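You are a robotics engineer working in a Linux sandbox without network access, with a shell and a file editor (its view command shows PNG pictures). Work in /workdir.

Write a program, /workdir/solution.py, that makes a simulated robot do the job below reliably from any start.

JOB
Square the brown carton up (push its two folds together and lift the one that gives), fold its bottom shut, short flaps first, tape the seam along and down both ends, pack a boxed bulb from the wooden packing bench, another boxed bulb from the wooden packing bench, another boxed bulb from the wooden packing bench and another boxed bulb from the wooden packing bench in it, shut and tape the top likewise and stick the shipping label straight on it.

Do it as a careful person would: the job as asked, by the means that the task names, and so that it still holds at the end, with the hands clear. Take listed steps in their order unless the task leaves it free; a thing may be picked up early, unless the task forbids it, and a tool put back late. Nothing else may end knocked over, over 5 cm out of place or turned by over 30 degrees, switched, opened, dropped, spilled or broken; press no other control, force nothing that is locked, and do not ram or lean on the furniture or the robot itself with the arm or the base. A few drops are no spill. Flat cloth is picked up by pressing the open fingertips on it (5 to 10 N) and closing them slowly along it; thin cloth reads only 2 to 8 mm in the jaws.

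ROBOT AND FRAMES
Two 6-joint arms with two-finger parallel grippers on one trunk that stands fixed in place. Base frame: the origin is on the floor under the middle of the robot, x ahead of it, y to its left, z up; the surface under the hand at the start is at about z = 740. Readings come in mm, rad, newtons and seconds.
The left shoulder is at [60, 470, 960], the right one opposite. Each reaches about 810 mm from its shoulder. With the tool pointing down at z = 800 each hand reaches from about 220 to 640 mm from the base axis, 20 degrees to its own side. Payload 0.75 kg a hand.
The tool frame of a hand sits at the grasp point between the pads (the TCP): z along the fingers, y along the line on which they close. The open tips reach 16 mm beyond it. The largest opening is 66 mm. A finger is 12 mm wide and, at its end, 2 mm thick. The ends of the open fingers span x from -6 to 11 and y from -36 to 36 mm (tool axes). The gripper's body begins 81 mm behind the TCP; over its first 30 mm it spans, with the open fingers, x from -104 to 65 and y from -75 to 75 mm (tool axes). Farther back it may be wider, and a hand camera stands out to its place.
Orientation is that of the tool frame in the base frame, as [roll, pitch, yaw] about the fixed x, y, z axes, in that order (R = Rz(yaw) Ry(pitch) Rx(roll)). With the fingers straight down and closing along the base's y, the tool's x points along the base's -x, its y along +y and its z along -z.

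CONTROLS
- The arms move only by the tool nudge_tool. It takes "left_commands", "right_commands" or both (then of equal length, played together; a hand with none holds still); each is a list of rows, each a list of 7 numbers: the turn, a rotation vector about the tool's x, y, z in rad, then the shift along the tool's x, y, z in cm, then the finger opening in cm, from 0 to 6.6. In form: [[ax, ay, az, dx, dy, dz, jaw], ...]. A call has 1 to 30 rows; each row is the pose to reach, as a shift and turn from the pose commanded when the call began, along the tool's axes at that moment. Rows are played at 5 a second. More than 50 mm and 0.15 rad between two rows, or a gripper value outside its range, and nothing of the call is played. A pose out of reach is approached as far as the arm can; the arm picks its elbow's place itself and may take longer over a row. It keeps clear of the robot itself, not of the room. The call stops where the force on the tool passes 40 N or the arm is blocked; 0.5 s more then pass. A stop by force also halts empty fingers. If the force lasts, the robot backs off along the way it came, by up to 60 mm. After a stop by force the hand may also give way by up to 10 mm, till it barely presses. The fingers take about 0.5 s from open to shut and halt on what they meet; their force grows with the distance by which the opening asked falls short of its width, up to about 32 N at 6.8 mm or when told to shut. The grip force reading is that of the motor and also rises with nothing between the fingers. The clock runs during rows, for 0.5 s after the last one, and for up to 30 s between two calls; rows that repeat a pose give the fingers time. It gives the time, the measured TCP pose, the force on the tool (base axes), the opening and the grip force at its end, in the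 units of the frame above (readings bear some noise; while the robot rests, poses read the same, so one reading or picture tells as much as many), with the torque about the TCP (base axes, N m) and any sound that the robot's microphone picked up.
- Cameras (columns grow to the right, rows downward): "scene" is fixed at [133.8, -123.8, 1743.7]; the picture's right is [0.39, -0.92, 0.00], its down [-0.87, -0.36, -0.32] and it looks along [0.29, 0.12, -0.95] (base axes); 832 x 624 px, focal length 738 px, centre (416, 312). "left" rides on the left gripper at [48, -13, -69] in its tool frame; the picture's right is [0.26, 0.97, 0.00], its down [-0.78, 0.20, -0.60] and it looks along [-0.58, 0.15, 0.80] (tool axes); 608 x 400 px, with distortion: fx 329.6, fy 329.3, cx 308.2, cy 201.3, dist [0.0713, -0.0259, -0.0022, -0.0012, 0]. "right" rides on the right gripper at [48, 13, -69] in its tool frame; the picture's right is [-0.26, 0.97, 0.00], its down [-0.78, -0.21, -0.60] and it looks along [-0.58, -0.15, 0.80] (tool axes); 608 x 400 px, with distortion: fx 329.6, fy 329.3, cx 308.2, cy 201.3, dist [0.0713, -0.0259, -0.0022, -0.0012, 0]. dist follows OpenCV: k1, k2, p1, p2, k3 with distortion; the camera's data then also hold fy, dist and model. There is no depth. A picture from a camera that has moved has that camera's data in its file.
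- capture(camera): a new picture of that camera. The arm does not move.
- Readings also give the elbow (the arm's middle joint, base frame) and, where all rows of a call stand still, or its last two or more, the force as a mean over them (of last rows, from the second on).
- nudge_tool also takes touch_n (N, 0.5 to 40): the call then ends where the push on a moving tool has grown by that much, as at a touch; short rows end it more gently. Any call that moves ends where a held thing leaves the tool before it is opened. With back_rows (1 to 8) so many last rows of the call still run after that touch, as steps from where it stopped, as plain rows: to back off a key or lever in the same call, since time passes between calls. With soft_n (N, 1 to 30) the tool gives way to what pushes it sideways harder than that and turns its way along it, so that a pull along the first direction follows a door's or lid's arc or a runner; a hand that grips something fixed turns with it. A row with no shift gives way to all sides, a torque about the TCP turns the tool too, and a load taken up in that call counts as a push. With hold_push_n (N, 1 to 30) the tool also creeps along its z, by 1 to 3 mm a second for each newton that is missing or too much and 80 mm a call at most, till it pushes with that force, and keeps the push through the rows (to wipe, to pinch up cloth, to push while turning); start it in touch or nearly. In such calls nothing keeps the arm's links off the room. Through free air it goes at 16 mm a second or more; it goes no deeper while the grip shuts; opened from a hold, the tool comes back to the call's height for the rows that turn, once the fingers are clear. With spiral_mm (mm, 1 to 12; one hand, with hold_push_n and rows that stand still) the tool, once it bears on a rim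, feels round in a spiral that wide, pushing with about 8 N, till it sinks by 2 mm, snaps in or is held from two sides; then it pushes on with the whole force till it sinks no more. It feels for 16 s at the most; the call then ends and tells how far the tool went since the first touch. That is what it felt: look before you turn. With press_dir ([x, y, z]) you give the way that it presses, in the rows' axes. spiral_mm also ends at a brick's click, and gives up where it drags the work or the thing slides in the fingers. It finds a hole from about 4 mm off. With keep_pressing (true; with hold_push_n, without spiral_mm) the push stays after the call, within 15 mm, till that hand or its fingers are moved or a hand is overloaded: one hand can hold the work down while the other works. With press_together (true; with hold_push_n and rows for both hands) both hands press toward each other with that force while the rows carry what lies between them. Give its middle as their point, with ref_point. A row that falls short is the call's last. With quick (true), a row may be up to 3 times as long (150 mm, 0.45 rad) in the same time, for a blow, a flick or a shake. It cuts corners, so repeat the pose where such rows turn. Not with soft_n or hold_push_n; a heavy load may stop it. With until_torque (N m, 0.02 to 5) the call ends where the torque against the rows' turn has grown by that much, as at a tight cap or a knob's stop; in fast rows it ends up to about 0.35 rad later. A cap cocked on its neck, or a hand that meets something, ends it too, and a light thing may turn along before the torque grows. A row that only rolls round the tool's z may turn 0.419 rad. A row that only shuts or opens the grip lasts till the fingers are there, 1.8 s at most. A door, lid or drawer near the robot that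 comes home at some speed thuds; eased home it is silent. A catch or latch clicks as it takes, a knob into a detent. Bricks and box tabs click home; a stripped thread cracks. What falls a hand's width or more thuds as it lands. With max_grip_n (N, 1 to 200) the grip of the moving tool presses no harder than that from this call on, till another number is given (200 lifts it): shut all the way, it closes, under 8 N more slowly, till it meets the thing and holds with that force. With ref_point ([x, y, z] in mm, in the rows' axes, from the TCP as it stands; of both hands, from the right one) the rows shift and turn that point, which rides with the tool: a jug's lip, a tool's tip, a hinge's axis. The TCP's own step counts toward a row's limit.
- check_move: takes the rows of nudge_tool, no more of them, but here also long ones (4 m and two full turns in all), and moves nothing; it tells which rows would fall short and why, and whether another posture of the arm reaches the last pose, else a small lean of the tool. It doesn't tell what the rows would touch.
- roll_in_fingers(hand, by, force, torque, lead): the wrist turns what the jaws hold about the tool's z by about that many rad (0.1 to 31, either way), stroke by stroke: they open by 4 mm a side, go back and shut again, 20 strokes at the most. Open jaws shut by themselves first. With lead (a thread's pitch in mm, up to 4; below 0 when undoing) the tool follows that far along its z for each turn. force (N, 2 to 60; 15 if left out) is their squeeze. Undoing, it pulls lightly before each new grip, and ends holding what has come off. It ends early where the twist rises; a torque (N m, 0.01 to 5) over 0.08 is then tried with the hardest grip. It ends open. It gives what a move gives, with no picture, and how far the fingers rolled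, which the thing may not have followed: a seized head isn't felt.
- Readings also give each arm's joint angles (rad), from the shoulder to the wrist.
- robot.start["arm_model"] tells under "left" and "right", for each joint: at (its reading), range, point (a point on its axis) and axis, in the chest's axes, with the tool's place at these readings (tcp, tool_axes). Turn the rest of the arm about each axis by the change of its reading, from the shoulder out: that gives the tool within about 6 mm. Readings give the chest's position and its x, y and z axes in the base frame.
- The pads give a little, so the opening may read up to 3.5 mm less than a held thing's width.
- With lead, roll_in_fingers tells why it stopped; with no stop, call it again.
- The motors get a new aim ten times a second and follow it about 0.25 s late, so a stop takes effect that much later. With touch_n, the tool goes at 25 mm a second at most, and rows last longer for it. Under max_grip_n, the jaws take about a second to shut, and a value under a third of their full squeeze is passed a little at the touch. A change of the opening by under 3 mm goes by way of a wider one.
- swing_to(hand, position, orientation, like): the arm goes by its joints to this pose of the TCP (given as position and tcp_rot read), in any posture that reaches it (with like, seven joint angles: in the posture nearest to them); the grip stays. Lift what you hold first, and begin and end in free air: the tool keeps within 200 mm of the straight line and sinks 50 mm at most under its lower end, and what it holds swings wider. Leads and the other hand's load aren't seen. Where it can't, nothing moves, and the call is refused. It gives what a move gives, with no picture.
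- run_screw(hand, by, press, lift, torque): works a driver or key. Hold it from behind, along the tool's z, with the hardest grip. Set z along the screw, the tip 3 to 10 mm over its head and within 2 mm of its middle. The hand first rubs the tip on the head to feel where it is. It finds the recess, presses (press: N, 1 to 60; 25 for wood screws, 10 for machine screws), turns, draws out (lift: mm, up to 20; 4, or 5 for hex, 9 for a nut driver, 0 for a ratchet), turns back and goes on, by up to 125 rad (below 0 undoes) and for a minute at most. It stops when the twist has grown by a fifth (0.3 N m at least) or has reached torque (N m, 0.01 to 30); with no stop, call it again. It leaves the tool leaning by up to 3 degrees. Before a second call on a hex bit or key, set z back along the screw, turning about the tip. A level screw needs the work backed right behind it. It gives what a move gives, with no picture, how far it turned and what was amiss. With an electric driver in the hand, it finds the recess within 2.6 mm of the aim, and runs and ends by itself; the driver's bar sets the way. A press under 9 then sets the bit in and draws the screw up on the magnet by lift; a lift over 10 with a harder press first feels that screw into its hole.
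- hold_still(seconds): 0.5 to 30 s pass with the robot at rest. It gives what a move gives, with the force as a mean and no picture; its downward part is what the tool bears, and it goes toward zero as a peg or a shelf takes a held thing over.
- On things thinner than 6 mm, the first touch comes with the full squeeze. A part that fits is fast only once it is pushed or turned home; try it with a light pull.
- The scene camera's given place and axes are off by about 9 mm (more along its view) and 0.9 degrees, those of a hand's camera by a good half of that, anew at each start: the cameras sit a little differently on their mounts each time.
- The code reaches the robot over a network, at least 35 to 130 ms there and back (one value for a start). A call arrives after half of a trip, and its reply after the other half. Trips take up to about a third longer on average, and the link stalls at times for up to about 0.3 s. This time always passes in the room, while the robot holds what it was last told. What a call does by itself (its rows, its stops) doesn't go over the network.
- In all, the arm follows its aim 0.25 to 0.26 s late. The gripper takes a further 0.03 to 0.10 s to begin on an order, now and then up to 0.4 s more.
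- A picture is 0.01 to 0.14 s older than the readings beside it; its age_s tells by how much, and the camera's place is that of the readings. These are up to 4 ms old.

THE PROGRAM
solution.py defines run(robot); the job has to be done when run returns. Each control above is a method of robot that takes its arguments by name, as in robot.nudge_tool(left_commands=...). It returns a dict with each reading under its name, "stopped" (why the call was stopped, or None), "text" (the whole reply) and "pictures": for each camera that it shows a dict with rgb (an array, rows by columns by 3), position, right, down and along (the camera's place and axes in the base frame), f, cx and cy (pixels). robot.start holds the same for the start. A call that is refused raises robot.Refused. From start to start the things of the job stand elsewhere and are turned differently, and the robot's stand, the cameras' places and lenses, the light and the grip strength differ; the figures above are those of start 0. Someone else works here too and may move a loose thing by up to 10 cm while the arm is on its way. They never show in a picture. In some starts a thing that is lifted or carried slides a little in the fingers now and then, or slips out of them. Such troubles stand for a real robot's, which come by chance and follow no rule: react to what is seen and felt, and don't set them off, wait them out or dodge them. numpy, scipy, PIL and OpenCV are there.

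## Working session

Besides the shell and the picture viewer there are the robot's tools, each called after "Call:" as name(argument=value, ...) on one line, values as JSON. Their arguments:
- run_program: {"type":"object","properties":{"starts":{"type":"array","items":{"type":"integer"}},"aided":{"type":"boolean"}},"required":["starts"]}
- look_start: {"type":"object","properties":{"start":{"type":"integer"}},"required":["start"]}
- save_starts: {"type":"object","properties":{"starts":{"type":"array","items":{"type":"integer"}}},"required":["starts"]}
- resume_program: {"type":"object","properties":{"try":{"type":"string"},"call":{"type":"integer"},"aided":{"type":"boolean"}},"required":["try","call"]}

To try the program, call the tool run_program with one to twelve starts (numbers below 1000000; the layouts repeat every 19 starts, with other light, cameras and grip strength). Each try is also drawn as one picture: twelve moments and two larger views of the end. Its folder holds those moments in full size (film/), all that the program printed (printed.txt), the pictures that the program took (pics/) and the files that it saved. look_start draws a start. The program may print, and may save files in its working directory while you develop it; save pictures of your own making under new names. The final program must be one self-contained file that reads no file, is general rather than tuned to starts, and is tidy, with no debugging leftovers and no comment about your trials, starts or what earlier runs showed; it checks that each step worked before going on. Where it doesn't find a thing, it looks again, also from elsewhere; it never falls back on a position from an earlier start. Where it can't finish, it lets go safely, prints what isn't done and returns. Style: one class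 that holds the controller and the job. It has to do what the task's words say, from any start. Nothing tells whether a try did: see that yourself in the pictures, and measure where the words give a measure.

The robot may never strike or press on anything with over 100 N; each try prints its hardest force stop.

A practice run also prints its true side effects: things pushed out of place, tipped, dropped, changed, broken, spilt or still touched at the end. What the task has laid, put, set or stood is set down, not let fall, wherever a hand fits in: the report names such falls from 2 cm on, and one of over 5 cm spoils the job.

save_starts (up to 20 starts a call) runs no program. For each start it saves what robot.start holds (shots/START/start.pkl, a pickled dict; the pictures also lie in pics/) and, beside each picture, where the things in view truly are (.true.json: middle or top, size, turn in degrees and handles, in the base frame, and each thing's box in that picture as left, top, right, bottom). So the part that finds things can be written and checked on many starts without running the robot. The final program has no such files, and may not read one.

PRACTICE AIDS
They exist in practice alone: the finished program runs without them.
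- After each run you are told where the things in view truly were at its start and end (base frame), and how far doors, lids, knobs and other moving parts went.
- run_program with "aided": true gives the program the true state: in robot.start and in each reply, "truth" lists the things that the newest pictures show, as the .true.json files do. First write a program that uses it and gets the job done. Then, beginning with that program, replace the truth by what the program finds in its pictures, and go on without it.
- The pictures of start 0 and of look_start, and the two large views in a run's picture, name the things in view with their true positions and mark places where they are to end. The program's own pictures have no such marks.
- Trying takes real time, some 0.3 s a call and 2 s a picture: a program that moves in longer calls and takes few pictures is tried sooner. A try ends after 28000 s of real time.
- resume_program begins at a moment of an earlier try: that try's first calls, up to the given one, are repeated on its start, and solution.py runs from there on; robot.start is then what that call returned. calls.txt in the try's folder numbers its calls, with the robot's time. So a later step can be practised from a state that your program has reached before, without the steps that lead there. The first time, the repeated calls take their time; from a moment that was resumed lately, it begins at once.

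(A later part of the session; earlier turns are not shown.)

```bash
cd /workdir/src; cat a_shapes.py c_see.py
```

```text
# ---------------------------------------------------------------------- what the things look like
# A shape is a list of parallelograms, whose sides show as edges and which hide what lies behind
# them, and a list of spots, each a point and the colour that it has.

def sheet(x0, x1, y0, y1, z=0):
    return np.array([[x0, y0, z], [x1, y0, z], [x1, y1, z], [x0, y1, z]], float)


def lines(*points):
    return [np.array([a, b, b, a], float) for a, b in zip(points, points[1:])]


def circle(x, y, z, radius):
    return lines(*[[x + radius * cos(a), y + radius * sin(a), z] for a in range(0, 361, 20 if radius > 20 else 45)])


def block(half, middle=(0, 0, 0)):
    return [np.roll(sheet(-1, 1, -1, 1, side), axis, 1) * half + middle for axis in range(3) for side in (-1, 1)]


def spots(colour, xs, ys, z):
    return [(x, y, z, colour) for x in xs for y in ys]


def bench_shape():
    return lines([0, -800, 0], [0, 0, 0], [400, 0, 0]), spots(BROWN, (10, 20), range(-300, 0, 29), 0)


def blank_shape():
    half = (lines([0, 200.5, 5], [55, 200.5, 5]) + lines([57, 197, 7], [132, 197, 7])
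            + lines([132.5, 195, 9], [132.5, 43, 11], [57, 43, 11.5])
            + lines([57, 37, 12.5], [136.5, 37, 12.5], [136.5, -197, 12], [57, -197, 12])
            + lines([55, -201.5, 10], [0, -201.5, 10]))
    return half + [quad * [-1, 1, 1] for quad in half], spots(BROWN, (-125, -60, 60, 125), range(-185, 186, 74), 10)


def carton_shape(shear, bottom, *top):
    """The walls and flaps. top tells how far the near, far, right and left flaps are folded in."""
    quads = []
    for (axis, side), folded in zip(product((0, 1), (-1, 1)), top):
        out, along = side * np.eye(3)[axis], np.eye(3)[1 - axis]
        middle, crease = out * (HALF[axis] + CARD / 2), HALF[2] - 4 * axis
        quads.append(middle + sheet(-1, 1, -1, 1) @ [along * (HALF[1 - axis] + 1), Z * crease, out])
        for up, angle in ((Z, folded), (-Z, bottom)):
            reach = FLAP * (up * cos(angle) - out * sin(angle))
            hinge = middle + up * (crease + CARD / 2 * sin(angle)) - out * CARD / 2 * sin(angle)
            quads.append(hinge + sheet(-1, 1, 0, 1) @ [along * (HALF[1 - axis] - 3), reach, out])
    return np.array(quads) @ [[cos(shear), sin(shear), 0], Y, Z], []


def bulb_shape():
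    around = spots(BROWN, (-52, 52), (-16, 0, 16), -24) + spots(BROWN, range(-36, 37, 24), (-31, 31), -24)
    return block(BULB - 0.3), around + spots(WHITE, range(-18, 19, 9), range(-20, 21, 10), 24)


def standing_bulb_shape():
    around = [(44, y, z, BROWN) for y, z in product((-31, -10, 10, 31), repeat=2) if 31 in (abs(y), abs(z))]
    return block(BULB - 0.3), around + [(-44, y, z, WHITE) for y, z in product(range(-18, 19, 9), repeat=2)]


def label_shape(ground=DARK):
    around = spots(ground, range(-25, 66, 15), (-48, 48), -2) + spots(ground, (67,), (-30, -10, 10, 30), -2)
    return [sheet(-57, 57, -38, 38)], around + spots(WHITE, range(-50, 51, 20), (-33, -11, 11, 33), 0)


def gun_shape():
    roll = circle(-104.5, 60.7, 24.3, 54.3) + circle(-104.5, 60.7, 25, 38.3) + circle(0, 0, 25, 10.5)
    red = spots(RED, (-124, -104, -84), (40, 60, 80), 26) + spots(RED, range(-285, -170, 12), (34,), 15)
    return roll + block([64.5, 9.7, 14.4], [-228.5, 34, 0]), red


def held_gun_shape(*grasp):
    """The gun in the tool's frame."""
    T = inverse(gun_grasp(*grasp))
    quads, red = map(np.array, gun_shape())
    return place(T, quads), np.c_[place(T, red[:, :3]), red[:, 3]]


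def thing(shape, T, spread=FLAT, more=()):
    """A shape at about this pose. spread tells how far off that may be, and its further measures."""
    return SimpleNamespace(shape=shape, guess=T, more=np.array(more, float), spread=np.array(spread, float),
                           change=np.zeros(len(spread)))


def on_end(bulb):
    return bulb[2, 0] < -0.5


def bulb_thing(T, spread=FLAT):
    return thing(standing_bulb_shape if on_end(T) else bulb_shape, T, spread)


def pose_of(thing, change=None):
    change = thing.change if change is None else change
    return pose(thing.guess[:3, 3] + change[:3], from_rotvec(change[3:6]) @ thing.guess[:3, :3])


def outline(thing, change=None):
    """A thing's parallelograms and spots in the base frame."""
    change = thing.change if change is None else change
    quads, colours = thing.shape(*thing.more + change[6:])
    T, colours = pose_of(thing, change), np.reshape(colours, (-1, 4))
    return place(T, quads), np.c_[place(T, colours[:, :3]), colours[:, 3]]


def edge_samples(quads, spacing):
    """Points along all sides, each as the numbers of two corners and its share of the way between."""
    corners = quads.reshape(-1, 3)
    first = np.arange(len(corners))
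    second = first - first % 4 + (first + 1) % 4
    once = np.unique(np.round(corners[first] + corners[second], 1), axis=0, return_index=True)[1]
    counts = np.round(np.linalg.norm(corners[first] - corners[second], axis=1)[once] / spacing + 0.3).astype(int)
    shares = np.concatenate([(np.arange(count) + 0.5) / max(count, 1) for count in counts])
    return np.repeat(first[once], counts), np.repeat(second[once], counts), shares[:, None]


def unhidden(points, eye, quads):
    """Which points have none of the parallelograms between themselves and the eye."""
    sides = quads[:, [1, 3]] - quads[:, :1]
    normals = np.cross(sides[:, 0], sides[:, 1])
    solid = np.linalg.norm(normals, axis=1) > 1
    sides, origins, normals = sides[solid], quads[solid, 0], normals[solid]
    normals /= np.linalg.norm(normals, axis=1)[:, None]
    height, eye_height = ((points[:, None] - origins) * normals).sum(2), ((eye - origins) * normals).sum(1)
    share = height / (height - eye_height + 1e-9)
    hits = points[:, None] + share[..., None] * (eye - points)[:, None] - origins
    inside = (np.abs(np.einsum("pqi,qij->pqj", hits, np.linalg.pinv(sides)) - 0.5) < 0.5).all(2)
    return ~(inside & (height * np.sign(eye_height) < -1.5)).any(1)


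# ---------------------------------------------------------------------- pictures

def given_pose(data):
    return pose(data["position"], aim(data["along"], np.array(data["right"])))


def develop(picture):
    """Work out where a picture has edges of each direction, and each colour."""
    tone = cv2.GaussianBlur(picture.rgb.astype(np.float32), (0, 0), 0.9)
    across, down = (cv2.Sobel(tone, cv2.CV_32F, k, 1 - k) / 8 / (tone + 30) for k in (1, 0))
    layers = []
    for angle in np.arange(DIRECTIONS) * 180 / DIRECTIONS:
        c, s = np.float32(cos(angle)), np.float32(sin(angle))
        edge = np.linalg.norm(across * c + down * s, axis=2) - 1.5 * np.linalg.norm(down * c - across * s, axis=2)
        edge = cv2.dilate(np.clip(edge / CLEAR_EDGE, 0, 1) * picture.free, np.ones((3, 3)))
        layers.append(cv2.GaussianBlur(edge, (0, 0), 1.2) - cv2.blur(edge, (21, 21)))
    red, green, blue = np.moveaxis(tone + 1, 2, 0)
    light = np.percentile(red[picture.free], 75)
    colours = ((blue > 0.66 * red) & (red > 0.75 * light),
               (blue < 0.66 * red) & (green > 0.6 * red) & (red > 40),
               (green < 0.62 * red) & (blue > 0.7 * green) & (red > 60),
               (red < 0.55 * light) & (blue > 0.9 * red))
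    layers += [cv2.blur(colour.astype(np.float32), (3, 3)) - 0.5 for colour in colours]
    picture.tone, picture.layers = tone, (np.array(layers) * picture.free * 100).astype(np.int8)
    return picture


def pixels(picture, points):
    """Where points, given in the camera's frame, appear in the picture."""
    return points[..., :2] / np.maximum(points[..., 2:], 1) * picture.focus + picture.centre


def read(picture, image, at, *layer):
    """The image's values at these pixels. Its rim stands for all that lies outside."""
    column, row = (np.clip(at[..., k] + 0.5, 0, picture.free.shape[1 - k] - 1).astype(int) for k in (0, 1))
    return image[(*layer, row, column)]


def in_view(picture, quads, blinds, spacing):
    """The points along the edges, whether the picture can show them, and the way across each edge."""
    first, second, share = edge_samples(quads, spacing)
    corners = quads.reshape(-1, 3)
    points = corners[first] * (1 - share) + corners[second] * share
    seen = place(inverse(picture.pose), [points, points + 0.01 * (corners[second] - corners[first])])
    along = np.diff(pixels(picture, seen), axis=0)[0] + 1e-9
    across = along[:, ::-1] * [1, -1] / np.linalg.norm(along, axis=1)[:, None]
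    shown = unhidden(points, picture.pose[:3, 3], blinds) & (seen[0, :, 2] > 40)
    return (first[shown], second[shown], share[shown]), points[shown], across[shown]


def agreement(picture, outlines, moves):
    """How well the picture shows the outlines after each of these moves, and of how many points."""
    quads, colours = (np.vstack(part) for part in zip(*outlines))
    _, points, across = in_view(picture, quads, quads, 12)
    colours = colours[unhidden(colours[:, :3], picture.pose[:3, 3], quads)]
    direction = np.round(np.arctan2(across[:, 1], across[:, 0]) / np.pi * DIRECTIONS) % DIRECTIONS
    layer = np.r_[direction, colours[:, 3]].astype(int)
    points = np.vstack([np.r_[points, colours[:, :3]].T, np.ones(len(layer))]).astype(np.float32)
    seen = (inverse(picture.pose) @ moves)[:, :3].astype(np.float32) @ points
    return read(picture, picture.layers, pixels(picture, seen.transpose(0, 2, 1)), layer).sum(1) / 100


def colour_share(picture, item):
    """What share of a thing's spots has the right colour in the picture."""
    quads, colours = outline(item)
    colours = colours[unhidden(colours[:, :3], picture.pose[:3, 3], quads)]
    at = pixels(picture, place(inverse(picture.pose), colours[:, :3]))
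    matches = read(picture, picture.layers, at, colours[:, 3].astype(int)) > 0
    return matches.sum() / max(read(picture, picture.free, at).sum(), 1)


def nearest_edges(picture, at, across, width):
    """For each pixel, how far across the likeliest edge lies, and how clear it is (0 to 1)."""
    steps = np.arange(-width - 2, width + 3)
    strip = steps[:, None, None] * across[:, None, None] + [[-2], [0], [2]] * (across[:, ::-1] * [1, -1])[:, None, None]
    grid = (at[:, None, None] + strip).reshape(len(at), -1, 2).astype(np.float32)
    profile = cv2.remap(picture.tone, grid, None, cv2.INTER_LINEAR).reshape(len(at), -1, 3, 3).mean(2)
    slope = np.linalg.norm((profile[:, 2:] - profile[:, :-2]) / (profile.mean(1, keepdims=True) + 30), axis=2) / 2
    before, here, after = slope[:, :-2], slope[:, 1:-1], slope[:, 2:]
    clear = np.clip(here / CLEAR_EDGE - 0.2, 0, 1) * (here >= before) * (here > after)
    clear *= read(picture, picture.free, grid[:, 7:-6:3])
    best = np.arange(len(at)), np.argmax(clear * here ** 0.3 * np.exp(-(steps[2:-2] / width) ** 2), axis=1)
    peak = steps[2:-2] + np.clip((after - before) / (2 * (2 * here - before - after) + 1e-9), -0.5, 0.5)
    return peak[best], clear[best]


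    # ------------------------------------------------------------------ seeing

    def picture_from(self, camera, data):
        focus, centre = np.float32([data["f"], data.get("fy", data["f"])]), np.float32([data["cx"], data["cy"]]) - 0.5
        lens = np.array([[focus[0], 0, centre[0]], [0, focus[1], centre[1]], [0, 0, 1]])
        rgb, whole = (cv2.undistort(np.asarray(image, np.uint8), lens, np.array(data.get("dist", np.zeros(5)), float))
                      for image in (data["rgb"], np.ones(np.shape(data["rgb"])[:2])))
        picture = SimpleNamespace(camera=camera, rgb=rgb, focus=focus, centre=centre, given=given_pose(data))
        if camera in HANDS:
            angles = solve(camera, picture.given @ inverse(self.on_tool[camera]))
            picture.angles = self.read_angles(camera) if angles is None else angles
        picture.pose = self.camera_pose(picture, self.error[camera])
        if camera == "scene":
            for part in self.arm_parts():
                cv2.fillConvexPoly(whole, cv2.convexHull(np.int32(pixels(picture, place(inverse(picture.pose), part)))), 0)
        picture.free = (cv2.erode(whole, np.ones((9, 9)), borderValue=0) > 0) & ~self.fingers.get(camera, np.False_)
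        return picture

    def arm_parts(self):
        """Points around each link and hand."""
        cube = 32 * np.array(list(product((-1, 1), repeat=3)))
        for hand in HANDS:
            T, joints, _ = forward(hand, self.read_angles(hand) + self.error[hand][:6])
            yield from (np.r_[a + cube, b + cube] for a, b in zip(joints[1:], joints[2:]))
            yield place(T, hand_outline(OPEN))

    def capture(self, camera):
        return self.picture_from(camera, self.robot.capture(camera=camera)["pictures"][camera])

    def look(self, *cameras):
        self.wait(0.5)
        return [develop(self.capture(camera)) for camera in cameras]

    def camera_pose(self, picture, error):
        """Where a picture was taken from, given the errors of the arm's joints and of the mount."""
        mount = pose(error[6:9], from_rotvec(error[9:]))
        if picture.camera not in HANDS:
            return picture.given @ mount
        return forward(picture.camera, picture.angles + error[:6])[0] @ self.on_tool[picture.camera] @ mount

    def search(self, item, pictures, reach, turns, step=4):
        """Try a thing at every shift and turn; return the best places with their scores, best first."""
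        shifts = np.array(list(product(*[np.arange(-far, far + 1, step) for far in reach], [0])))
        moves = np.tile(np.eye(4), (len(shifts), 1, 1))
        moves[:, :3, 3] = shifts
        turned = [item.change + np.radians(angle) * np.eye(len(item.change))[5] for angle in turns]
        scores = np.array([sum(agreement(picture, [outline(item, change)], moves) for picture in pictures)
                           for change in turned])
        peaks = np.argsort(-scores.max(0))[:1000]
        return [(scores[:, k].max(), shifted(pose_of(item, turned[scores[:, k].argmax()]), shifts[k])) for k in peaks]

    def align(self, picture, things, far):
        """Turn the pose of a picture, by up to far, till it shows the things where they are."""
        outlines = [outline(item) for item in things]
        for tilt, roll in ((np.arange(-far, far + 0.1, 0.5), np.arange(-far, far + 0.1, 1.5)), (np.arange(-0.8, 0.9, 0.2),) * 2):
            turns = np.tile(np.eye(4), (len(tilt) ** 2 * len(roll), 1, 1))
            turns[:, :3, :3] = Rotation.from_rotvec(list(product(tilt, tilt, roll)), degrees=True).as_matrix()
            best = np.argmax(agreement(picture, outlines, picture.pose @ turns @ inverse(picture.pose)))
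            picture.pose = picture.pose @ inverse(turns[best])

    def adjust(self, things, pictures, widths=(8, 6, 4, 3, 2, 2), calibrate=False):
        """Move the things and the pictures' poses till the edges fit, and with calibrate the errors too.

        Each thing is told how many of its points the pictures can show, and what share of them fits.
        """
        states = [item.change for item in things] + [self.error[camera] for camera in CAMERAS]
        spreads = [item.spread for item in things] + [ERROR_SPREAD[camera] * calibrate for camera in CAMERAS]
        spread = np.concatenate(spreads + [POSE_SLACK] * len(pictures))
        starts = np.cumsum([0] + [len(state) for state in states] + [6] * len(pictures))
        columns = [slice(a, b) for a, b in zip(starts, starts[1:])]
        for width in widths:
            shapes = [outline(item)[0] for item in things]
            slopes = [np.array([outline(item, item.change + 1e-4 * step)[0] - quads for step in np.eye(len(item.change))])
                      .reshape(len(item.change), -1, 3) / 1e-4 for item, quads in zip(things, shapes)]
            prior = np.concatenate(states) / np.maximum(np.concatenate(spreads), 1e-9) * (np.concatenate(spreads) > 0)
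            rows, misses = [np.eye(len(prior), len(spread))], [-prior]
            tally = np.zeros((len(things), 2))
            for picture, own in zip(pictures, columns[len(states):]):
                for k, quads in enumerate(shapes):
                    (first, second, share), points, across = in_view(picture, quads, np.vstack(shapes), 8)
                    seen = place(inverse(picture.pose), points)
                    free = read(picture, picture.free, pixels(picture, seen))
                    if not free.any():
                        continue
                    miss, clear = nearest_edges(picture, pixels(picture, seen), across, width)
                    tally[k] += free.sum(), (free & (clear > 0.1) & (np.abs(miss) < 1.6)).sum()
                    pull = np.c_[across * picture.focus, -(across * picture.focus * seen[:, :2]).sum(1) / seen[:, 2]]
                    pull /= seen[:, 2:]
                    motion = slopes[k][:, first] * (1 - share) + slopes[k][:, second] * share
                    row = np.zeros((len(points), len(spread)))
                    row[:, columns[k]] = (motion * (pull @ picture.pose[:3, :3].T)).sum(2).T
                    row[:, own] = -np.c_[pull, np.cross(seen, pull)]
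                    weight = free * np.sqrt(clear / (1 + (miss / max(width / 3, 1)) ** 2)) / EDGE_NOISE
                    rows.append(row * spread * weight[:, None])
                    misses.append(miss * weight)
                error = self.error[picture.camera]
                gaps = np.array([gap_between(picture.pose, self.camera_pose(picture, error + step))
                                 for step in np.r_[np.zeros((1, 12)), 1e-4 * np.eye(12)]])
                row = np.zeros((6, len(spread)))
                row[:, own] = np.eye(6)
                row[:, columns[len(things) + CAMERAS.index(picture.camera)]] = (gaps[0] - gaps[1:]).T / 1e-4
                weight = 1 / POSE_SLACK / np.sqrt(1 + calibrate * ((gaps[0] / POSE_SLACK) ** 2).sum() / 25)
                rows.append(row * spread * weight[:, None])
                misses.append(gaps[0] * weight)
            rows = np.vstack(rows)
            step = np.linalg.solve(rows.T @ rows, rows.T @ np.concatenate(misses)) * spread
            for state, own in zip(states, columns):
                state += step[own]
            for picture, own in zip(pictures, columns[len(states):]):
                picture.pose = picture.pose @ pose(step[own][:3], from_rotvec(step[own][3:]))
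        for item, (count, hits) in zip(things, tally):
            item.count, item.fit = count, hits / max(count, 1)

    def find_bulbs(self, pictures, count, standing=False):
        """The places on the bench that look most like a boxed bulb that lies, or else stands on end."""
        places = self.search(bulb_thing(pose([430, 150, BENCH + BULB[2]])), pictures, (200, 300), range(0, 180, 8))
        if standing:
            places += self.search(bulb_thing(pose([430, 150, BENCH + BULB[0]], turn(Y, 90))), pictures, (200, 300), range(0, 90, 9))
        bulbs = []
        for score, T in sorted(places, key=lambda scored: -scored[0]):
            ends = place(T, [-30 * X, 0 * X, 30 * X])
            if len(bulbs) < count and all(clearance(ends, [(bulb.guess, BULB)]) > 16 for bulb in bulbs):
                bulbs.append(bulb_thing(T))
        return bulbs

    def best_place(self, shape, middle, pictures, reach, turns):
        return thing(shape, self.search(thing(shape, pose(middle)), pictures, reach, turns)[0][1])

    def calibrate(self, scene, close):
        """Fit the arms' and the cameras' errors to the survey's pictures; return the things in them."""
        for hand in HANDS:
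            brightest = np.max([picture.rgb.max(2) for picture in close if picture.camera == hand], axis=0)
            self.fingers[hand] = cv2.dilate((brightest < 110).astype(np.uint8), np.ones((9, 9))) > 0
        for picture in scene + close:
            picture.free &= ~self.fingers.get(picture.camera, np.False_)
            develop(picture)
        things = [self.best_place(blank_shape, (410, -230, BENCH), scene, (120, 200), np.arange(-36, 37, 1.5)),
                  self.best_place(label_shape, (620, 150, BENCH + FEEDER), scene, (140, 200), range(-45, 46, 5)),
                  *self.find_bulbs(scene, 4)]
        self.adjust(things, scene, (4, 3, 2))
        for picture in close:
            self.align(picture, things, 7.5)
        self.adjust(things, scene + close, (6, 6, 6, 6, 5, 4, 3, 3), calibrate=True)
        for picture in scene + close:
            picture.pose = self.camera_pose(picture, self.error[picture.camera])
            self.align(picture, things, 1.5)
        things[2:] = [self.best_place(bench_shape, (265, 400, BENCH), scene + close, (80, 140), np.arange(-2, 2.1, 0.5)),
                      *self.find_bulbs(scene[:1] + close[::2], 4)]
        self.adjust(things, scene + close, (6, 5, 4, 4, 3, 3, 3, 3, 2, 2, 2, 2), calibrate=True)
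        return things

    def survey(self):
        """Calibrate the arms and the cameras on the things on the bench, and note where those lie."""
        for hand in HANDS:
            self.synchronise(hand)
        self.park()
        scene, close = [self.capture("scene")], []
        for hand in HANDS:
            for q in SURVEY:
                self.swing({hand: forward(hand, q)[0]}, OPEN)
                self.wait(0.5)
                close.append(self.capture(hand))
            scene.append(self.capture("scene"))
            self.park(hand)
        things = self.calibrate(scene, close)
        for hand in HANDS:
            self.synchronise(hand)
        if things[0].fit < 0.75 or things[1].fit < 0.6:
            self.error, self.fingers = {c: np.zeros(12) for c in CAMERAS}, {}
            raise Mishap("the pictures do not agree")
        self.blank, self.label, corner, *bulbs = map(pose_of, things)
        self.near_edge, self.left_end = corner[:2, 3]
        self.bulbs = dict(enumerate(sorted(bulbs, key=lambda T: -T[1, 3])))

    def scan(self, item, pictures, index, values):
        """Set one of a thing's further measures to the value that suits the pictures best."""
        changes = np.tile(item.change, (len(values), 1))
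        changes[:, 6 + index] = values - item.more[index]
        scores = [sum(agreement(picture, [outline(item, change)], np.eye(4)[None])[0] for picture in pictures)
                  for change in changes]
        item.change = changes[np.argmax(scores - 0.08 * np.abs(changes[:, 6 + index]))]

    def likeliest(self, item, pictures):
        """A thing's place near where it is expected, or farther off if it shows much better there."""
        near = self.search(item, pictures, (20, 20), range(-6, 7, 2))[0]
        far = self.search(item, pictures, (120, 120), range(-39, 40, 3))[0]
        return far[1] if far[0] > max(1.2 * near[0] + 6, 28) else near[1]

    def locate(self, item, pictures):
        """Fit a thing to pictures from some way off."""
        item.guess = self.likeliest(item, pictures)
        for index in np.flatnonzero(item.spread[6:] > 10):
            self.scan(item, pictures, index, np.arange(max(item.more[index] - 60, -45), 91, 3))
        self.adjust([item], pictures, (5, 4, 3, 3, 2, 2))
        return item

    def confirm(self, item, hand, turns=range(-6, 7, 2)):
        """Just before a hand takes hold, fit a thing once more from close by; return its pose."""
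        picture, = self.look(hand)
        item.guess = self.search(item, [picture], (12, 12), turns, 1.5)[0][1]
        self.adjust([item], [picture], (5, 4, 3, 3, 2))
        if item.fit < 0.6 or colour_share(picture, item) < 0.68:
            raise Mishap("it is not where it was")
        return pose_of(item)

    def unmoved(self):
        """Make sure that the carton has not been moved while the hands were on their way."""
        item = self.carton_thing()
        if apart(self.likeliest(item, self.look("scene")), item.guess)[0] > 14:
            raise Mishap("the carton is not where it was")

    def watch(self, target, hands=HANDS, attempt=0):
        """Draw the hands back to either side, their cameras on the target; elsewhere for later attempts."""
        eyes = {h: np.r_[target[:2] + [-50 - 25 * attempt, (370 - 45 * attempt) * SIDE[h]], 1100 + 20 * attempt] for h in hands}
        self.swing({h: viewpoint(h, np.clip(eye, [200, -620, 0], [430, 620, 2000]), target) for h, eye in eyes.items()}, OPEN)
        return self.look(*hands, "scene")

    def find(self, items, hands=HANDS, enough=0.55):
        """Look for a thing that is in one of several states, the likeliest first."""
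        for attempt in range(3):
            pictures = self.watch(items[0].guess[:3, 3], hands, attempt)
            fitted = [self.locate(thing(item.shape, item.guess, item.spread, item.more), pictures) for item in items]
            best = max(fitted, key=lambda item: item.fit + 0.03 * (item is fitted[0]))
            if best.fit > enough:
                self.pictures = pictures
                return best
        raise Mishap("it is not to be seen")

    def carton_thing(self):
        """The carton as it should be now. Only a standing carton's upper flaps are in doubt."""
        if self.folds is None:
            return thing(blank_shape, self.blank)
        standing = self.carton[2, 2] > 0.5
        flaps = [25 * (standing and angle < 90) for angle in self.folds[2:]]
        return thing(carton_shape, self.carton, (*FLAT, 4 * (self.folds[1] < 90 and min(self.folds[2:]) < 90), 0, *flaps), self.folds)

    def find_carton(self, *earlier, hands=HANDS):
        """Find the carton as it should be now, or else in one of its earlier states."""
        found = self.find([self.carton_thing(), *earlier], hands)
        if found.shape is blank_shape:
            self.blank, self.folds = pose_of(found), None
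        else:
            self.carton, self.folds = pose_of(found), found.more + found.change[6:]
            self.folds[2:] = 90 if min(self.folds[2:4]) > 72 else np.minimum(self.folds[2:], 89)

    def look_for_bulbs(self):
        """Find anew all the bulbs that are not packed yet."""
        pictures = self.watch(np.array([400, 150, BENCH]), ["left"]) + self.watch(np.array([400, 280, BENCH]), ["left"], 2)[:1]
        found = self.find_bulbs(pictures, len(self.bulbs), standing=True)
        self.adjust(found, pictures)
        for index in sorted(self.bulbs, key=lambda k: min(apart(self.bulbs[k], bulb.guess)[0] for bulb in found)):
            nearest = np.argmin([apart(self.bulbs[index], bulb.guess)[0] for bulb in found])
            self.bulbs[index] = pose_of(found.pop(nearest))

    def find_gun(self):
        pictures = []
        for eye in ((320, -500, 1100), (410, -600, 1080), (250, -620, 1050)):
            self.swing({"right": viewpoint("right", np.array(eye), np.array([450, -530, BENCH]))}, OPEN)
            pictures += self.look("right")
            gun = thing(gun_shape, flat(640, -560, BENCH + 29, 0))
            gun.guess = self.search(gun, pictures, (200, 200), range(-51, 52, 3))[0][1]
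            self.adjust([gun], pictures)
            if gun.fit > 0.65 and gun.count > 60:
                return pose_of(gun)
        raise Mishap("the tape gun is not to be seen")

    def measure_gun(self):
        """See with the left camera how the gun sits in the right hand's fingers; tell if that worked."""
        picture, = self.look("left")
        hangs, slides = np.arange(20, 111), np.arange(-30, 31, 2)
        scores = np.array([agreement(picture, [outline(thing(gun_shape, T))], np.array([pose(-by * T[:3, 0]) for by in slides]))
                           for T in (self.tool("right") @ inverse(gun_grasp(hang)) for hang in hangs)])
        row, column = np.unravel_index(scores.argmax(), scores.shape)
        gun = thing(held_gun_shape, self.tool("right"), (4, 4, 4, 0, 0, 0, 20, 4, 1.5), (hangs[row], -2, 1))
        gun.change[7] = slides[column] + 2
        self.adjust([gun], [picture], (8, 6, 5, 4, 3, 3, 2, 2))
        if gun.fit > 0.62:
            self.held = gun_grasp(*gun.more + gun.change[6:])
        return gun.fit > 0.62

    def tape_shows(self):
        """Whether the newest pictures show tape along the seam and down both ends."""
        end = HALF[1] + CARD
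        quads = outline(self.carton_thing())[0]
        for y, z in ((-end, TOP - 30), (-90, TOP + 1), (0, TOP + 1), (90, TOP + 1), (end, TOP - 30)):
            points = place(self.carton, [[x, y, z] for x in (-8, 8, -50, 50)])
            tints = []
            for picture in self.pictures:
                at = pixels(picture, place(inverse(picture.pose), points))
                if (read(picture, picture.free, at) & unhidden(points, picture.pose[:3, 3], quads)).all():
                    red, green, _ = read(picture, picture.tone, at).T + 1
                    tints.append(min((green / red)[:2]) / min((green / red)[2:]))
            if tints and min(tints) > 0.955:
                return False
        return True
```

```bash
cd /workdir/src; cat d_job.py
```

```text
    # ------------------------------------------------------------------ places on the bench

    def park(self, *hands):
        self.swing({h: pose([300, 420 * SIDE[h], 1000], DOWN) for h in hands or HANDS})

    def work_spot(self, height):
        """Where both hands reach all round the carton."""
        return flat(max(378, self.near_edge + 128), 15, BENCH + height, 0)

    def station(self, height):
        """Where the gun can reach down both ends of the carton."""
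        return flat(0.55 * self.near_edge + 247, -215, BENCH + height, 46)

    # ------------------------------------------------------------------ the bulbs

    def around_bulb(self, index):
        """What a hand has to keep clear of at a bulb: the label's feeder, the carton and the other bulbs."""
        boxes = [(self.label @ pose([8, 0, -38]), [66, 60, 38])]
        if self.folds is not None:
            boxes.append((self.carton, HALF + FLAP * Z))
        return boxes + [(bulb, BULB) for k, bulb in self.bulbs.items() if k != index]

    def plan_bulb_grasp(self, index, leans):
        """The plainest way in reach to take a bulb: the tool's pose, its hold, and the jaw.

        A hand that is twisted or tilted a little against the bulb turns it into line as it shuts.
        """
        ways = []
        hands = [(61, 0, 0), *product([OPEN], (0, 12, -12), (0, 14, -14))]
        sides = [turn(X, 90 * k) for k in range(4)] if on_end(self.bulbs[index]) else [np.eye(3), turn(Z, 180)]
        for (lean, back), side, (jaw, twist, tilt) in product(leans, sides, hands):
            hold = bulb_grasp(lean, back)
            grasp = self.bulbs[index] @ pose(R=side) @ pose(hold[2, 3] * Z, turn(Z, twist) @ turn(X, tilt))
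            grasp = grasp @ shifted(hold, -hold[2, 3] * Z)
            angles = [solve("left", shifted(grasp, up * Z), 0.08) for up in (0, 75)]
            if all(q is not None and q[4] > 0.25 for q in angles):
                room = clearance(place(grasp, hand_outline(jaw)), self.around_bulb(index))
                cost = lean + 2 * abs(twist) + 2 * abs(tilt) + 5 * grasp[:2, 0].sum() - 6 * min(room, 9) - jaw
                ways.append((cost, grasp, hold, jaw))
        if not ways:
            raise Mishap("a bulb is out of reach")
        return min(ways, key=lambda way: way[0])[1:]

    def pick_bulb(self, index, leans):
        grasp, hold, jaw = self.plan_bulb_grasp(index, leans)
        self.swing({"left": shifted(grasp, 75 * Z)}, OPEN)
        seen = self.confirm(bulb_thing(self.bulbs[index], KNOWN), "left")
        grasp, self.bulbs[index] = seen @ inverse(self.bulbs[index]) @ grasp, seen
        self.move("left", goal(shifted(grasp, 45 * Z), jaw=jaw), grasp, speed=90)
        self.grip("left", 0, 8)
        self.check_bulb()
        self.taken_from = grasp
        self.move("left", shifted(grasp, 75 * Z), speed=120)
        return hold

    def check_bulb(self):
        if not 42 < self.opening("left") < 56:
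            raise Mishap("the bulb is not in the fingers")

    def release_bulb(self, jaw):
        self.check_bulb()
        if self.miss("left")[2] > 14:
            raise Mishap("something is under the bulb")
        self.grip("left", jaw)
        self.taken_from = None

    def set_down(self, grasp):
        self.swing({"left": shifted(grasp, 75 * Z)})
        self.move("left", shifted(grasp, 12 * Z), speed=120)
        self.move("left", grasp, speed=30)
        self.release_bulb(62)
        self.move("left", shifted(grasp, 75 * Z))

    def set_aside(self, index):
        """Lay a bulb in a row at the bench's left end, out of the carton's way."""
        room = list(product(range(-52, 53, 26), range(-42, 43, 21), [0]))
        slots = [flat(max(275, self.near_edge + 36) + 73 * k, min(380, self.left_end - 52), BENCH + BULB[2], 90)
                 for k in range(4)]
        free = [slot for slot in slots if clearance(place(slot, room), self.around_bulb(index)) > 0]
        if not free:
            raise Mishap("there is no room for a bulb")
        leans = [(lean, back) for lean in range(0, 36, 7) for back in (lean / 2, 22)]
        hold = self.pick_bulb(index, [(44, 26), (50, 26)] if on_end(self.bulbs[index]) else leans)
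        self.set_down(free[0] @ pose(R=turn(Z, 180)) @ hold)
        self.bulbs[index] = free[0]
        self.bulbs[index] = self.confirm(bulb_thing(free[0], KNOWN), "left")

    def clear_bulb(self, index):
        if self.again:
            self.look_for_bulbs()
        self.set_aside(index)

    def pack_bulb(self, index, end, side):
        """Set a bulb down in one quarter of the carton, the hand tilted to stay between the flaps."""
        if self.again:
            self.look_for_bulbs()
            if on_end(self.bulbs[index]) or self.bulbs[index][1, 3] < self.left_end - 130:
                self.set_aside(index)
        tilt = 15
        hold = self.pick_bulb(index, [(20 if end < 0 else 0, 8)])
        rest = FLOOR + BULB[2] * (cos(tilt) + sin(tilt))

        def inside(y, z, lean=0):
            R = turn(X, -lean) @ turn(Y, -side * tilt) @ turn(Z, end * 90)
            return self.carton @ pose([side * 32, y, z], R) @ hold

        way = [inside(50, 195, 15), inside(end * 54, 85), inside(end * 54, rest + 12)]
        self.move("left", shifted(self.aimed("left"), 150 * Z))
        self.swing({"left": way[0]})
        self.unmoved()
        self.move("left", *way[1:], speed=80)
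        self.move("left", inside(end * 54, rest - 1), speed=30)
        self.release_bulb(OPEN)
        del self.bulbs[index]
        self.move("left", *way[::-1], speed=100)
        self.move("left", shifted(way[0], 150 * Y))

    # ------------------------------------------------------------------ squaring the carton up

    def on_fold(self, hand, blank, gap=0, force=0, up=0):
        """The goal of a hand whose shut fingertips stand on the bench against its fold of the blank."""
        side = SIDE[hand]
        lean = 42 if hand == "left" else -12
        R = aim([0, -sin(lean), -cos(lean)], -X)
        return goal(blank @ tips_at([0, side * (203.5 + gap), 1 + up], R), -side * force * blank[:3, 1], 0)

    def blank_spot(self):
        """Where both hands reach the folds of the blank."""
        return flat(max(385, self.near_edge + 140), min(-110, self.left_end - 470), BENCH, 0)

    def drag_blank(self):
        """Slide the blank into the clear under the right hand's fingertips."""
        def pressing(blank, up=0, force=0):
            return goal(blank @ tips_at([0, 0, 11 + up], DOWN), -force * Z, OPEN)

        self.swing({"right": pressing(self.blank, 70)[0]}, OPEN)
        self.unmoved()
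        self.move("right", pressing(self.blank, 14), speed=100)
        self.move("right", pressing(self.blank), pressing(self.blank, force=12), speed=30)
        self.blank = self.blank_spot()
        self.move("right", pressing(self.blank, force=12), speed=60, spin=0.2)
        self.move("right", pressing(self.blank), pressing(self.blank, 70), speed=80)

    def square(self):
        """Take the blank between its folds, set it straight, and raise it to a tube.

        The squeeze only opens it if the left fingertip meets its fold right between the two layers.
        """
        lying, blank = self.blank, self.blank_spot()

        def folds(blank, gap=0, force=0, up=0):
            return lambda h: self.on_fold(h, blank, gap, force, up)

        def raised(angle, force, inward=0):
            """The right hand's goal at the fold that swings up about the lower layer's crease."""
            R = turn(Y, -np.interp(angle, [30, 85], [0, 28])) @ turn(X, np.interp(angle, [20, 85], [12, -18])) @ DOWN
            fold = np.array([0, inward - 40 - 160 * cos(angle), 7 + 160 * sin(angle)])
            return goal(blank @ pose(fold - R @ [0, 7, 4], R), force, 0)

        def across(angle, force):
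            force = force * unit([0, 240 + 160 * cos(angle), -160 * sin(angle)])
            return {"left": self.on_fold("left", blank, 0, force[1], bench + np.interp(angle, [12, 24], [1.3, -0.5])),
                    "right": raised(angle, force - Z, np.interp(angle, [25, 50], [spare, 0]))}

        self.swing({h: folds(lying, 16, up=90)(h)[0] for h in HANDS}, 0)
        self.unmoved()
        self.together(folds(lying, 16, up=12), speed=100)
        self.together(folds(lying, 14), folds(lying, -2), folds(lying, -2, 4), speed=25)
        self.together(folds(blank, -2, 4), speed=60, spin=0.15)
        spare = 4 + self.miss("right")[1] - self.miss("left")[1]
        self.together(folds(blank, 7, up=2), folds(blank, 7, up=-2.5), speed=20)
        bench = self.miss("left")[2] - 2.5
        self.together(folds(blank, 7, up=bench + 1.3), speed=20)
        self.doubts = [thing(blank_shape, blank)]
        self.carton, self.folds = blank @ pose([0, 80, HALF[0] + 2], turn(Y, -90)), np.array([4.0, 0, 0, 0, 0, 0])
        self.follow([across(*stage) for stage in ((2.5, 0), (2.5, 6), (9, 8), (11, 24), (17, 14), (28, 8))], speed=20)
        if self.miss("left")[1] - self.miss("right")[1] > 6:
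            self.follow([across(angle, 6) for angle in (20, 10, 3)], speed=40)
            raise Mishap("the blank does not open")
        self.follow([across(angle, 9) for angle in range(40, 91, 10)], speed=45)
        self.follow([{"left": self.on_fold("left", blank, up=bench), "right": raised(92, [0, 4, -10])}])
        self.move("left", self.on_fold("left", blank, 30, up=10), self.on_fold("left", blank, 100, up=130), speed=90)
        self.move("right", *[raised(angle, [0, 3, np.interp(angle, [90, 130], [-10, -6])])
                             for angle in range(100, 131, 10)], speed=50)
        self.wait(3)
        self.move("right", *[raised(angle, [0, 0, -2]) for angle in range(120, 69, -10)], speed=60)
        self.move("right", shifted(self.aimed("right"), [0, -60, 50]))

    # ------------------------------------------------------------------ moving the carton

    def on_end_wall(self, hand, carton, hold, gap=0, force=0):
        """The goal of a hand whose open fingertips press on its end wall of the carton."""
        spot, lean, pitch, camera = hold
        out = SIDE[hand] * Y
        R = aim(-out * cos(pitch) - lean * sin(pitch), camera * lean)
        point = spot + out * (HALF[1] + CARD / 2 + 6 * sin(pitch) + gap)
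        return goal(carton @ tips_at(point, R), carton[:3, :3] @ -out * force, OPEN)

    def carry(self, path, hold):
        """Clamp the carton between the hands by its end walls and take it along a path of poses."""
        def hands(carton, gap=0, force=0, up=0):
            return lambda h: self.on_end_wall(h, shifted(carton, up * Z), hold, gap, force)

        self.swing({h: hands(path[0], 35, up=70)(h)[0] for h in HANDS}, jaw=OPEN)
        self.unmoved()
        self.together(hands(path[0], 20))
        self.together(hands(path[0], 2), hands(path[0], 0, SQUEEZE), speed=40)
        self.carton = path[-1]
        self.together(*[hands(carton, 0, SQUEEZE) for carton in path[1:-1]], speed=100, spin=0.45)
        self.together(hands(path[-1], 0, SQUEEZE, -2), hands(path[-1], 0, 0, -1), hands(path[-1], 15), speed=30)
        self.together(hands(path[-1], 20), hands(path[-1], 35, up=70))

    def shift_carton(self, to):
        start = self.carton
        path = [shifted(blend(start, to, t), 14 * Z) for t in np.linspace(0, 1, 5)]
        self.carry([start, *path, to], (32 * Z, Z, 62, -1))

    def roll_carton(self, below, above):
        """Give the carton a quarter turn away from the robot, in the air, to the work spot.

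        below and above tell how far it extends from its middle along its own z.
        """
        start = self.carton
        corners = np.array([[x, 0, z] for x in (-HALF[0] - 2, HALF[0] + 2) for z in (-below, above)])
        level = flat(0, 0, 0, yaw_of(start))[:3, :3].T @ start[:3, :3]
        end = self.work_spot(0) @ pose(R=turn(Y, 90) @ level)

        def standing(t, clearance):
            carton = blend(start, end, t)
            return shifted(carton, (BENCH + clearance - place(carton, corners)[:, 2].min()) * Z)

        # An untaped tube would shear shut unless both fingertips of a hand lie across its wall.
        spot, lean, pitch = (25 * Z, -X, 20) if below == above else (21 * unit(Z - X), unit(Z - X), 45)
        path = [start, *[standing(t, 18) for t in np.linspace(0, 1, 10)], standing(1, 0)]
        self.carry(path, (level.T @ spot, level.T @ lean, pitch, 1))

    # ------------------------------------------------------------------ the flaps

    def at_rim(self, hand, tip, far, roll=0, pitch=25, push=(0, 0, 0), jaw=OPEN):
        """The goal with one fingertip at tip (x, outward, above the short flaps' crease).

        The other finger lies on the carton's far (1) or near (-1) side of it, or rolled over it.
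        """
        along = np.array([0, -SIDE[hand] * cos(pitch), -sin(pitch)])
        Q = turn(along, far * SIDE[hand] * roll)
        middle = np.array([tip[0], SIDE[hand] * tip[1], tip[2] + HALF[2] - 4]) + Q @ X * far * jaw / 2
        return goal(self.carton @ tips_at(middle, Q @ aim(along, Z)), self.carton[:3, :3] @ push, jaw)

    def crease_flap(self, far):
        """Hold both short flaps down with one finger each and wrap a long flap over with the others."""
        def both(tip, roll=0, down=0, jaw=OPEN):
            return {h: self.at_rim(h, tip, far, roll, push=(0, 0, -down), jaw=jaw) for h in HANDS}

        def folding(angle):
            r = np.interp(angle, [30, 110], [62, 38])
            tip = far * 48, HALF[1] - r * sin(angle) + 4 * cos(angle), r * cos(angle) + 3 * sin(angle)
            return both(tip, down=np.interp(angle, [60, 110], [0, 4]))

        def wrapping(roll, jaw=OPEN):
            return both((far * (42 - roll / 5), 82, 8 * sin(roll) - 10), roll, 4, jaw)

        self.swing({h: g[0] for h, g in both((far * 48, 185, 85)).items()}, OPEN)
        self.unmoved()
        if far < 0:
            self.follow([both((far * 48, 145, 55))])
            self.follow([folding(angle) for angle in range(0, 111, 10)], speed=60)
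        else:
            self.follow([both((far * 48, 170, 55)), both((far * 48, 82, 30)), both((far * 46, 82, -8), down=4)], speed=80)
        self.follow([wrapping(25), wrapping(50)], spin=0.5)
        self.play([wrapping(min(54 + 4.2 * k, 92), 61 - 5 * (k // 2)) for k in range(18)], max_grip_n=12)
        self.wait(5)
        self.play([wrapping(92, jaw) for jaw in np.repeat((30, 42, 54, OPEN), 2)], max_grip_n=200)
        self.follow([both((far * 22, 86, 24), 92), both((far * 22, 175, 36), 92), both((far * 22, 190, 70), 45)], speed=100)
        self.folds[[2 + (far > 0), 4, 5]] = 36, 75, 75

    def press_flaps(self):
        """Press both long flaps flat for a while, so that they stay well over."""
        def pressing(hand, angle):
            far, r = -SIDE[hand], np.interp(angle, [30, 90], [62, 50])
            tip = far * (82 - r * sin(angle) + 3 * cos(angle)), 4, 4 + r * cos(angle) + 2 * sin(angle)
            force = np.interp(angle, [30, 60, 80, 90], [0, 5, 6, 10])
            return self.at_rim(hand, tip, far, pitch=45, push=-force * np.array([far * cos(angle), 0, sin(angle)]))

        def over(x, y):
            return lambda h: self.at_rim(h, (-SIDE[h] * x, y, 110), -SIDE[h], pitch=45)

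        self.swing({h: over(75, 150)(h)[0] for h in HANDS}, OPEN)
        self.unmoved()
        self.together(over(75, 4), lambda h: pressing(h, 10))
        self.follow([{h: pressing(h, angle) for h in HANDS} for angle in range(20, 91, 10)], speed=50)
        self.wait(5)
        self.together(lambda h: pressing(h, 60), over(55, 10), over(55, 150), speed=120)
        self.folds[2:4] = 50

    def spread_flaps(self):
        """Bend the long flaps outward, so that the hand fits in between them."""
        def inside(x, z, out=0, force=0):
            def make(hand):
                side = SIDE[hand]
                R = aim([0, -side * cos(50), -sin(50)], -Z)
                return goal(self.carton @ tips_at([side * x, side * out, z], R), self.carton[:3, 0] * side * force, 0)
            return make

        self.swing({h: inside(55, 175, 120)(h)[0] for h in HANDS}, 0)
        self.unmoved()
        self.together(inside(55, 165), inside(55, 120))
        self.together(*[inside(HALF[0] + 62 * sin(angle) - 5 * cos(angle), HALF[2] + 62 * cos(angle) + 3 * sin(angle),
                               force=angle / 30) for angle in range(0, 56, 11)], speed=50)
        self.wait(3)
        self.together(inside(95, 122), inside(70, 170), inside(60, 180, 120), speed=100)
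        self.folds[2:4] = -20
```

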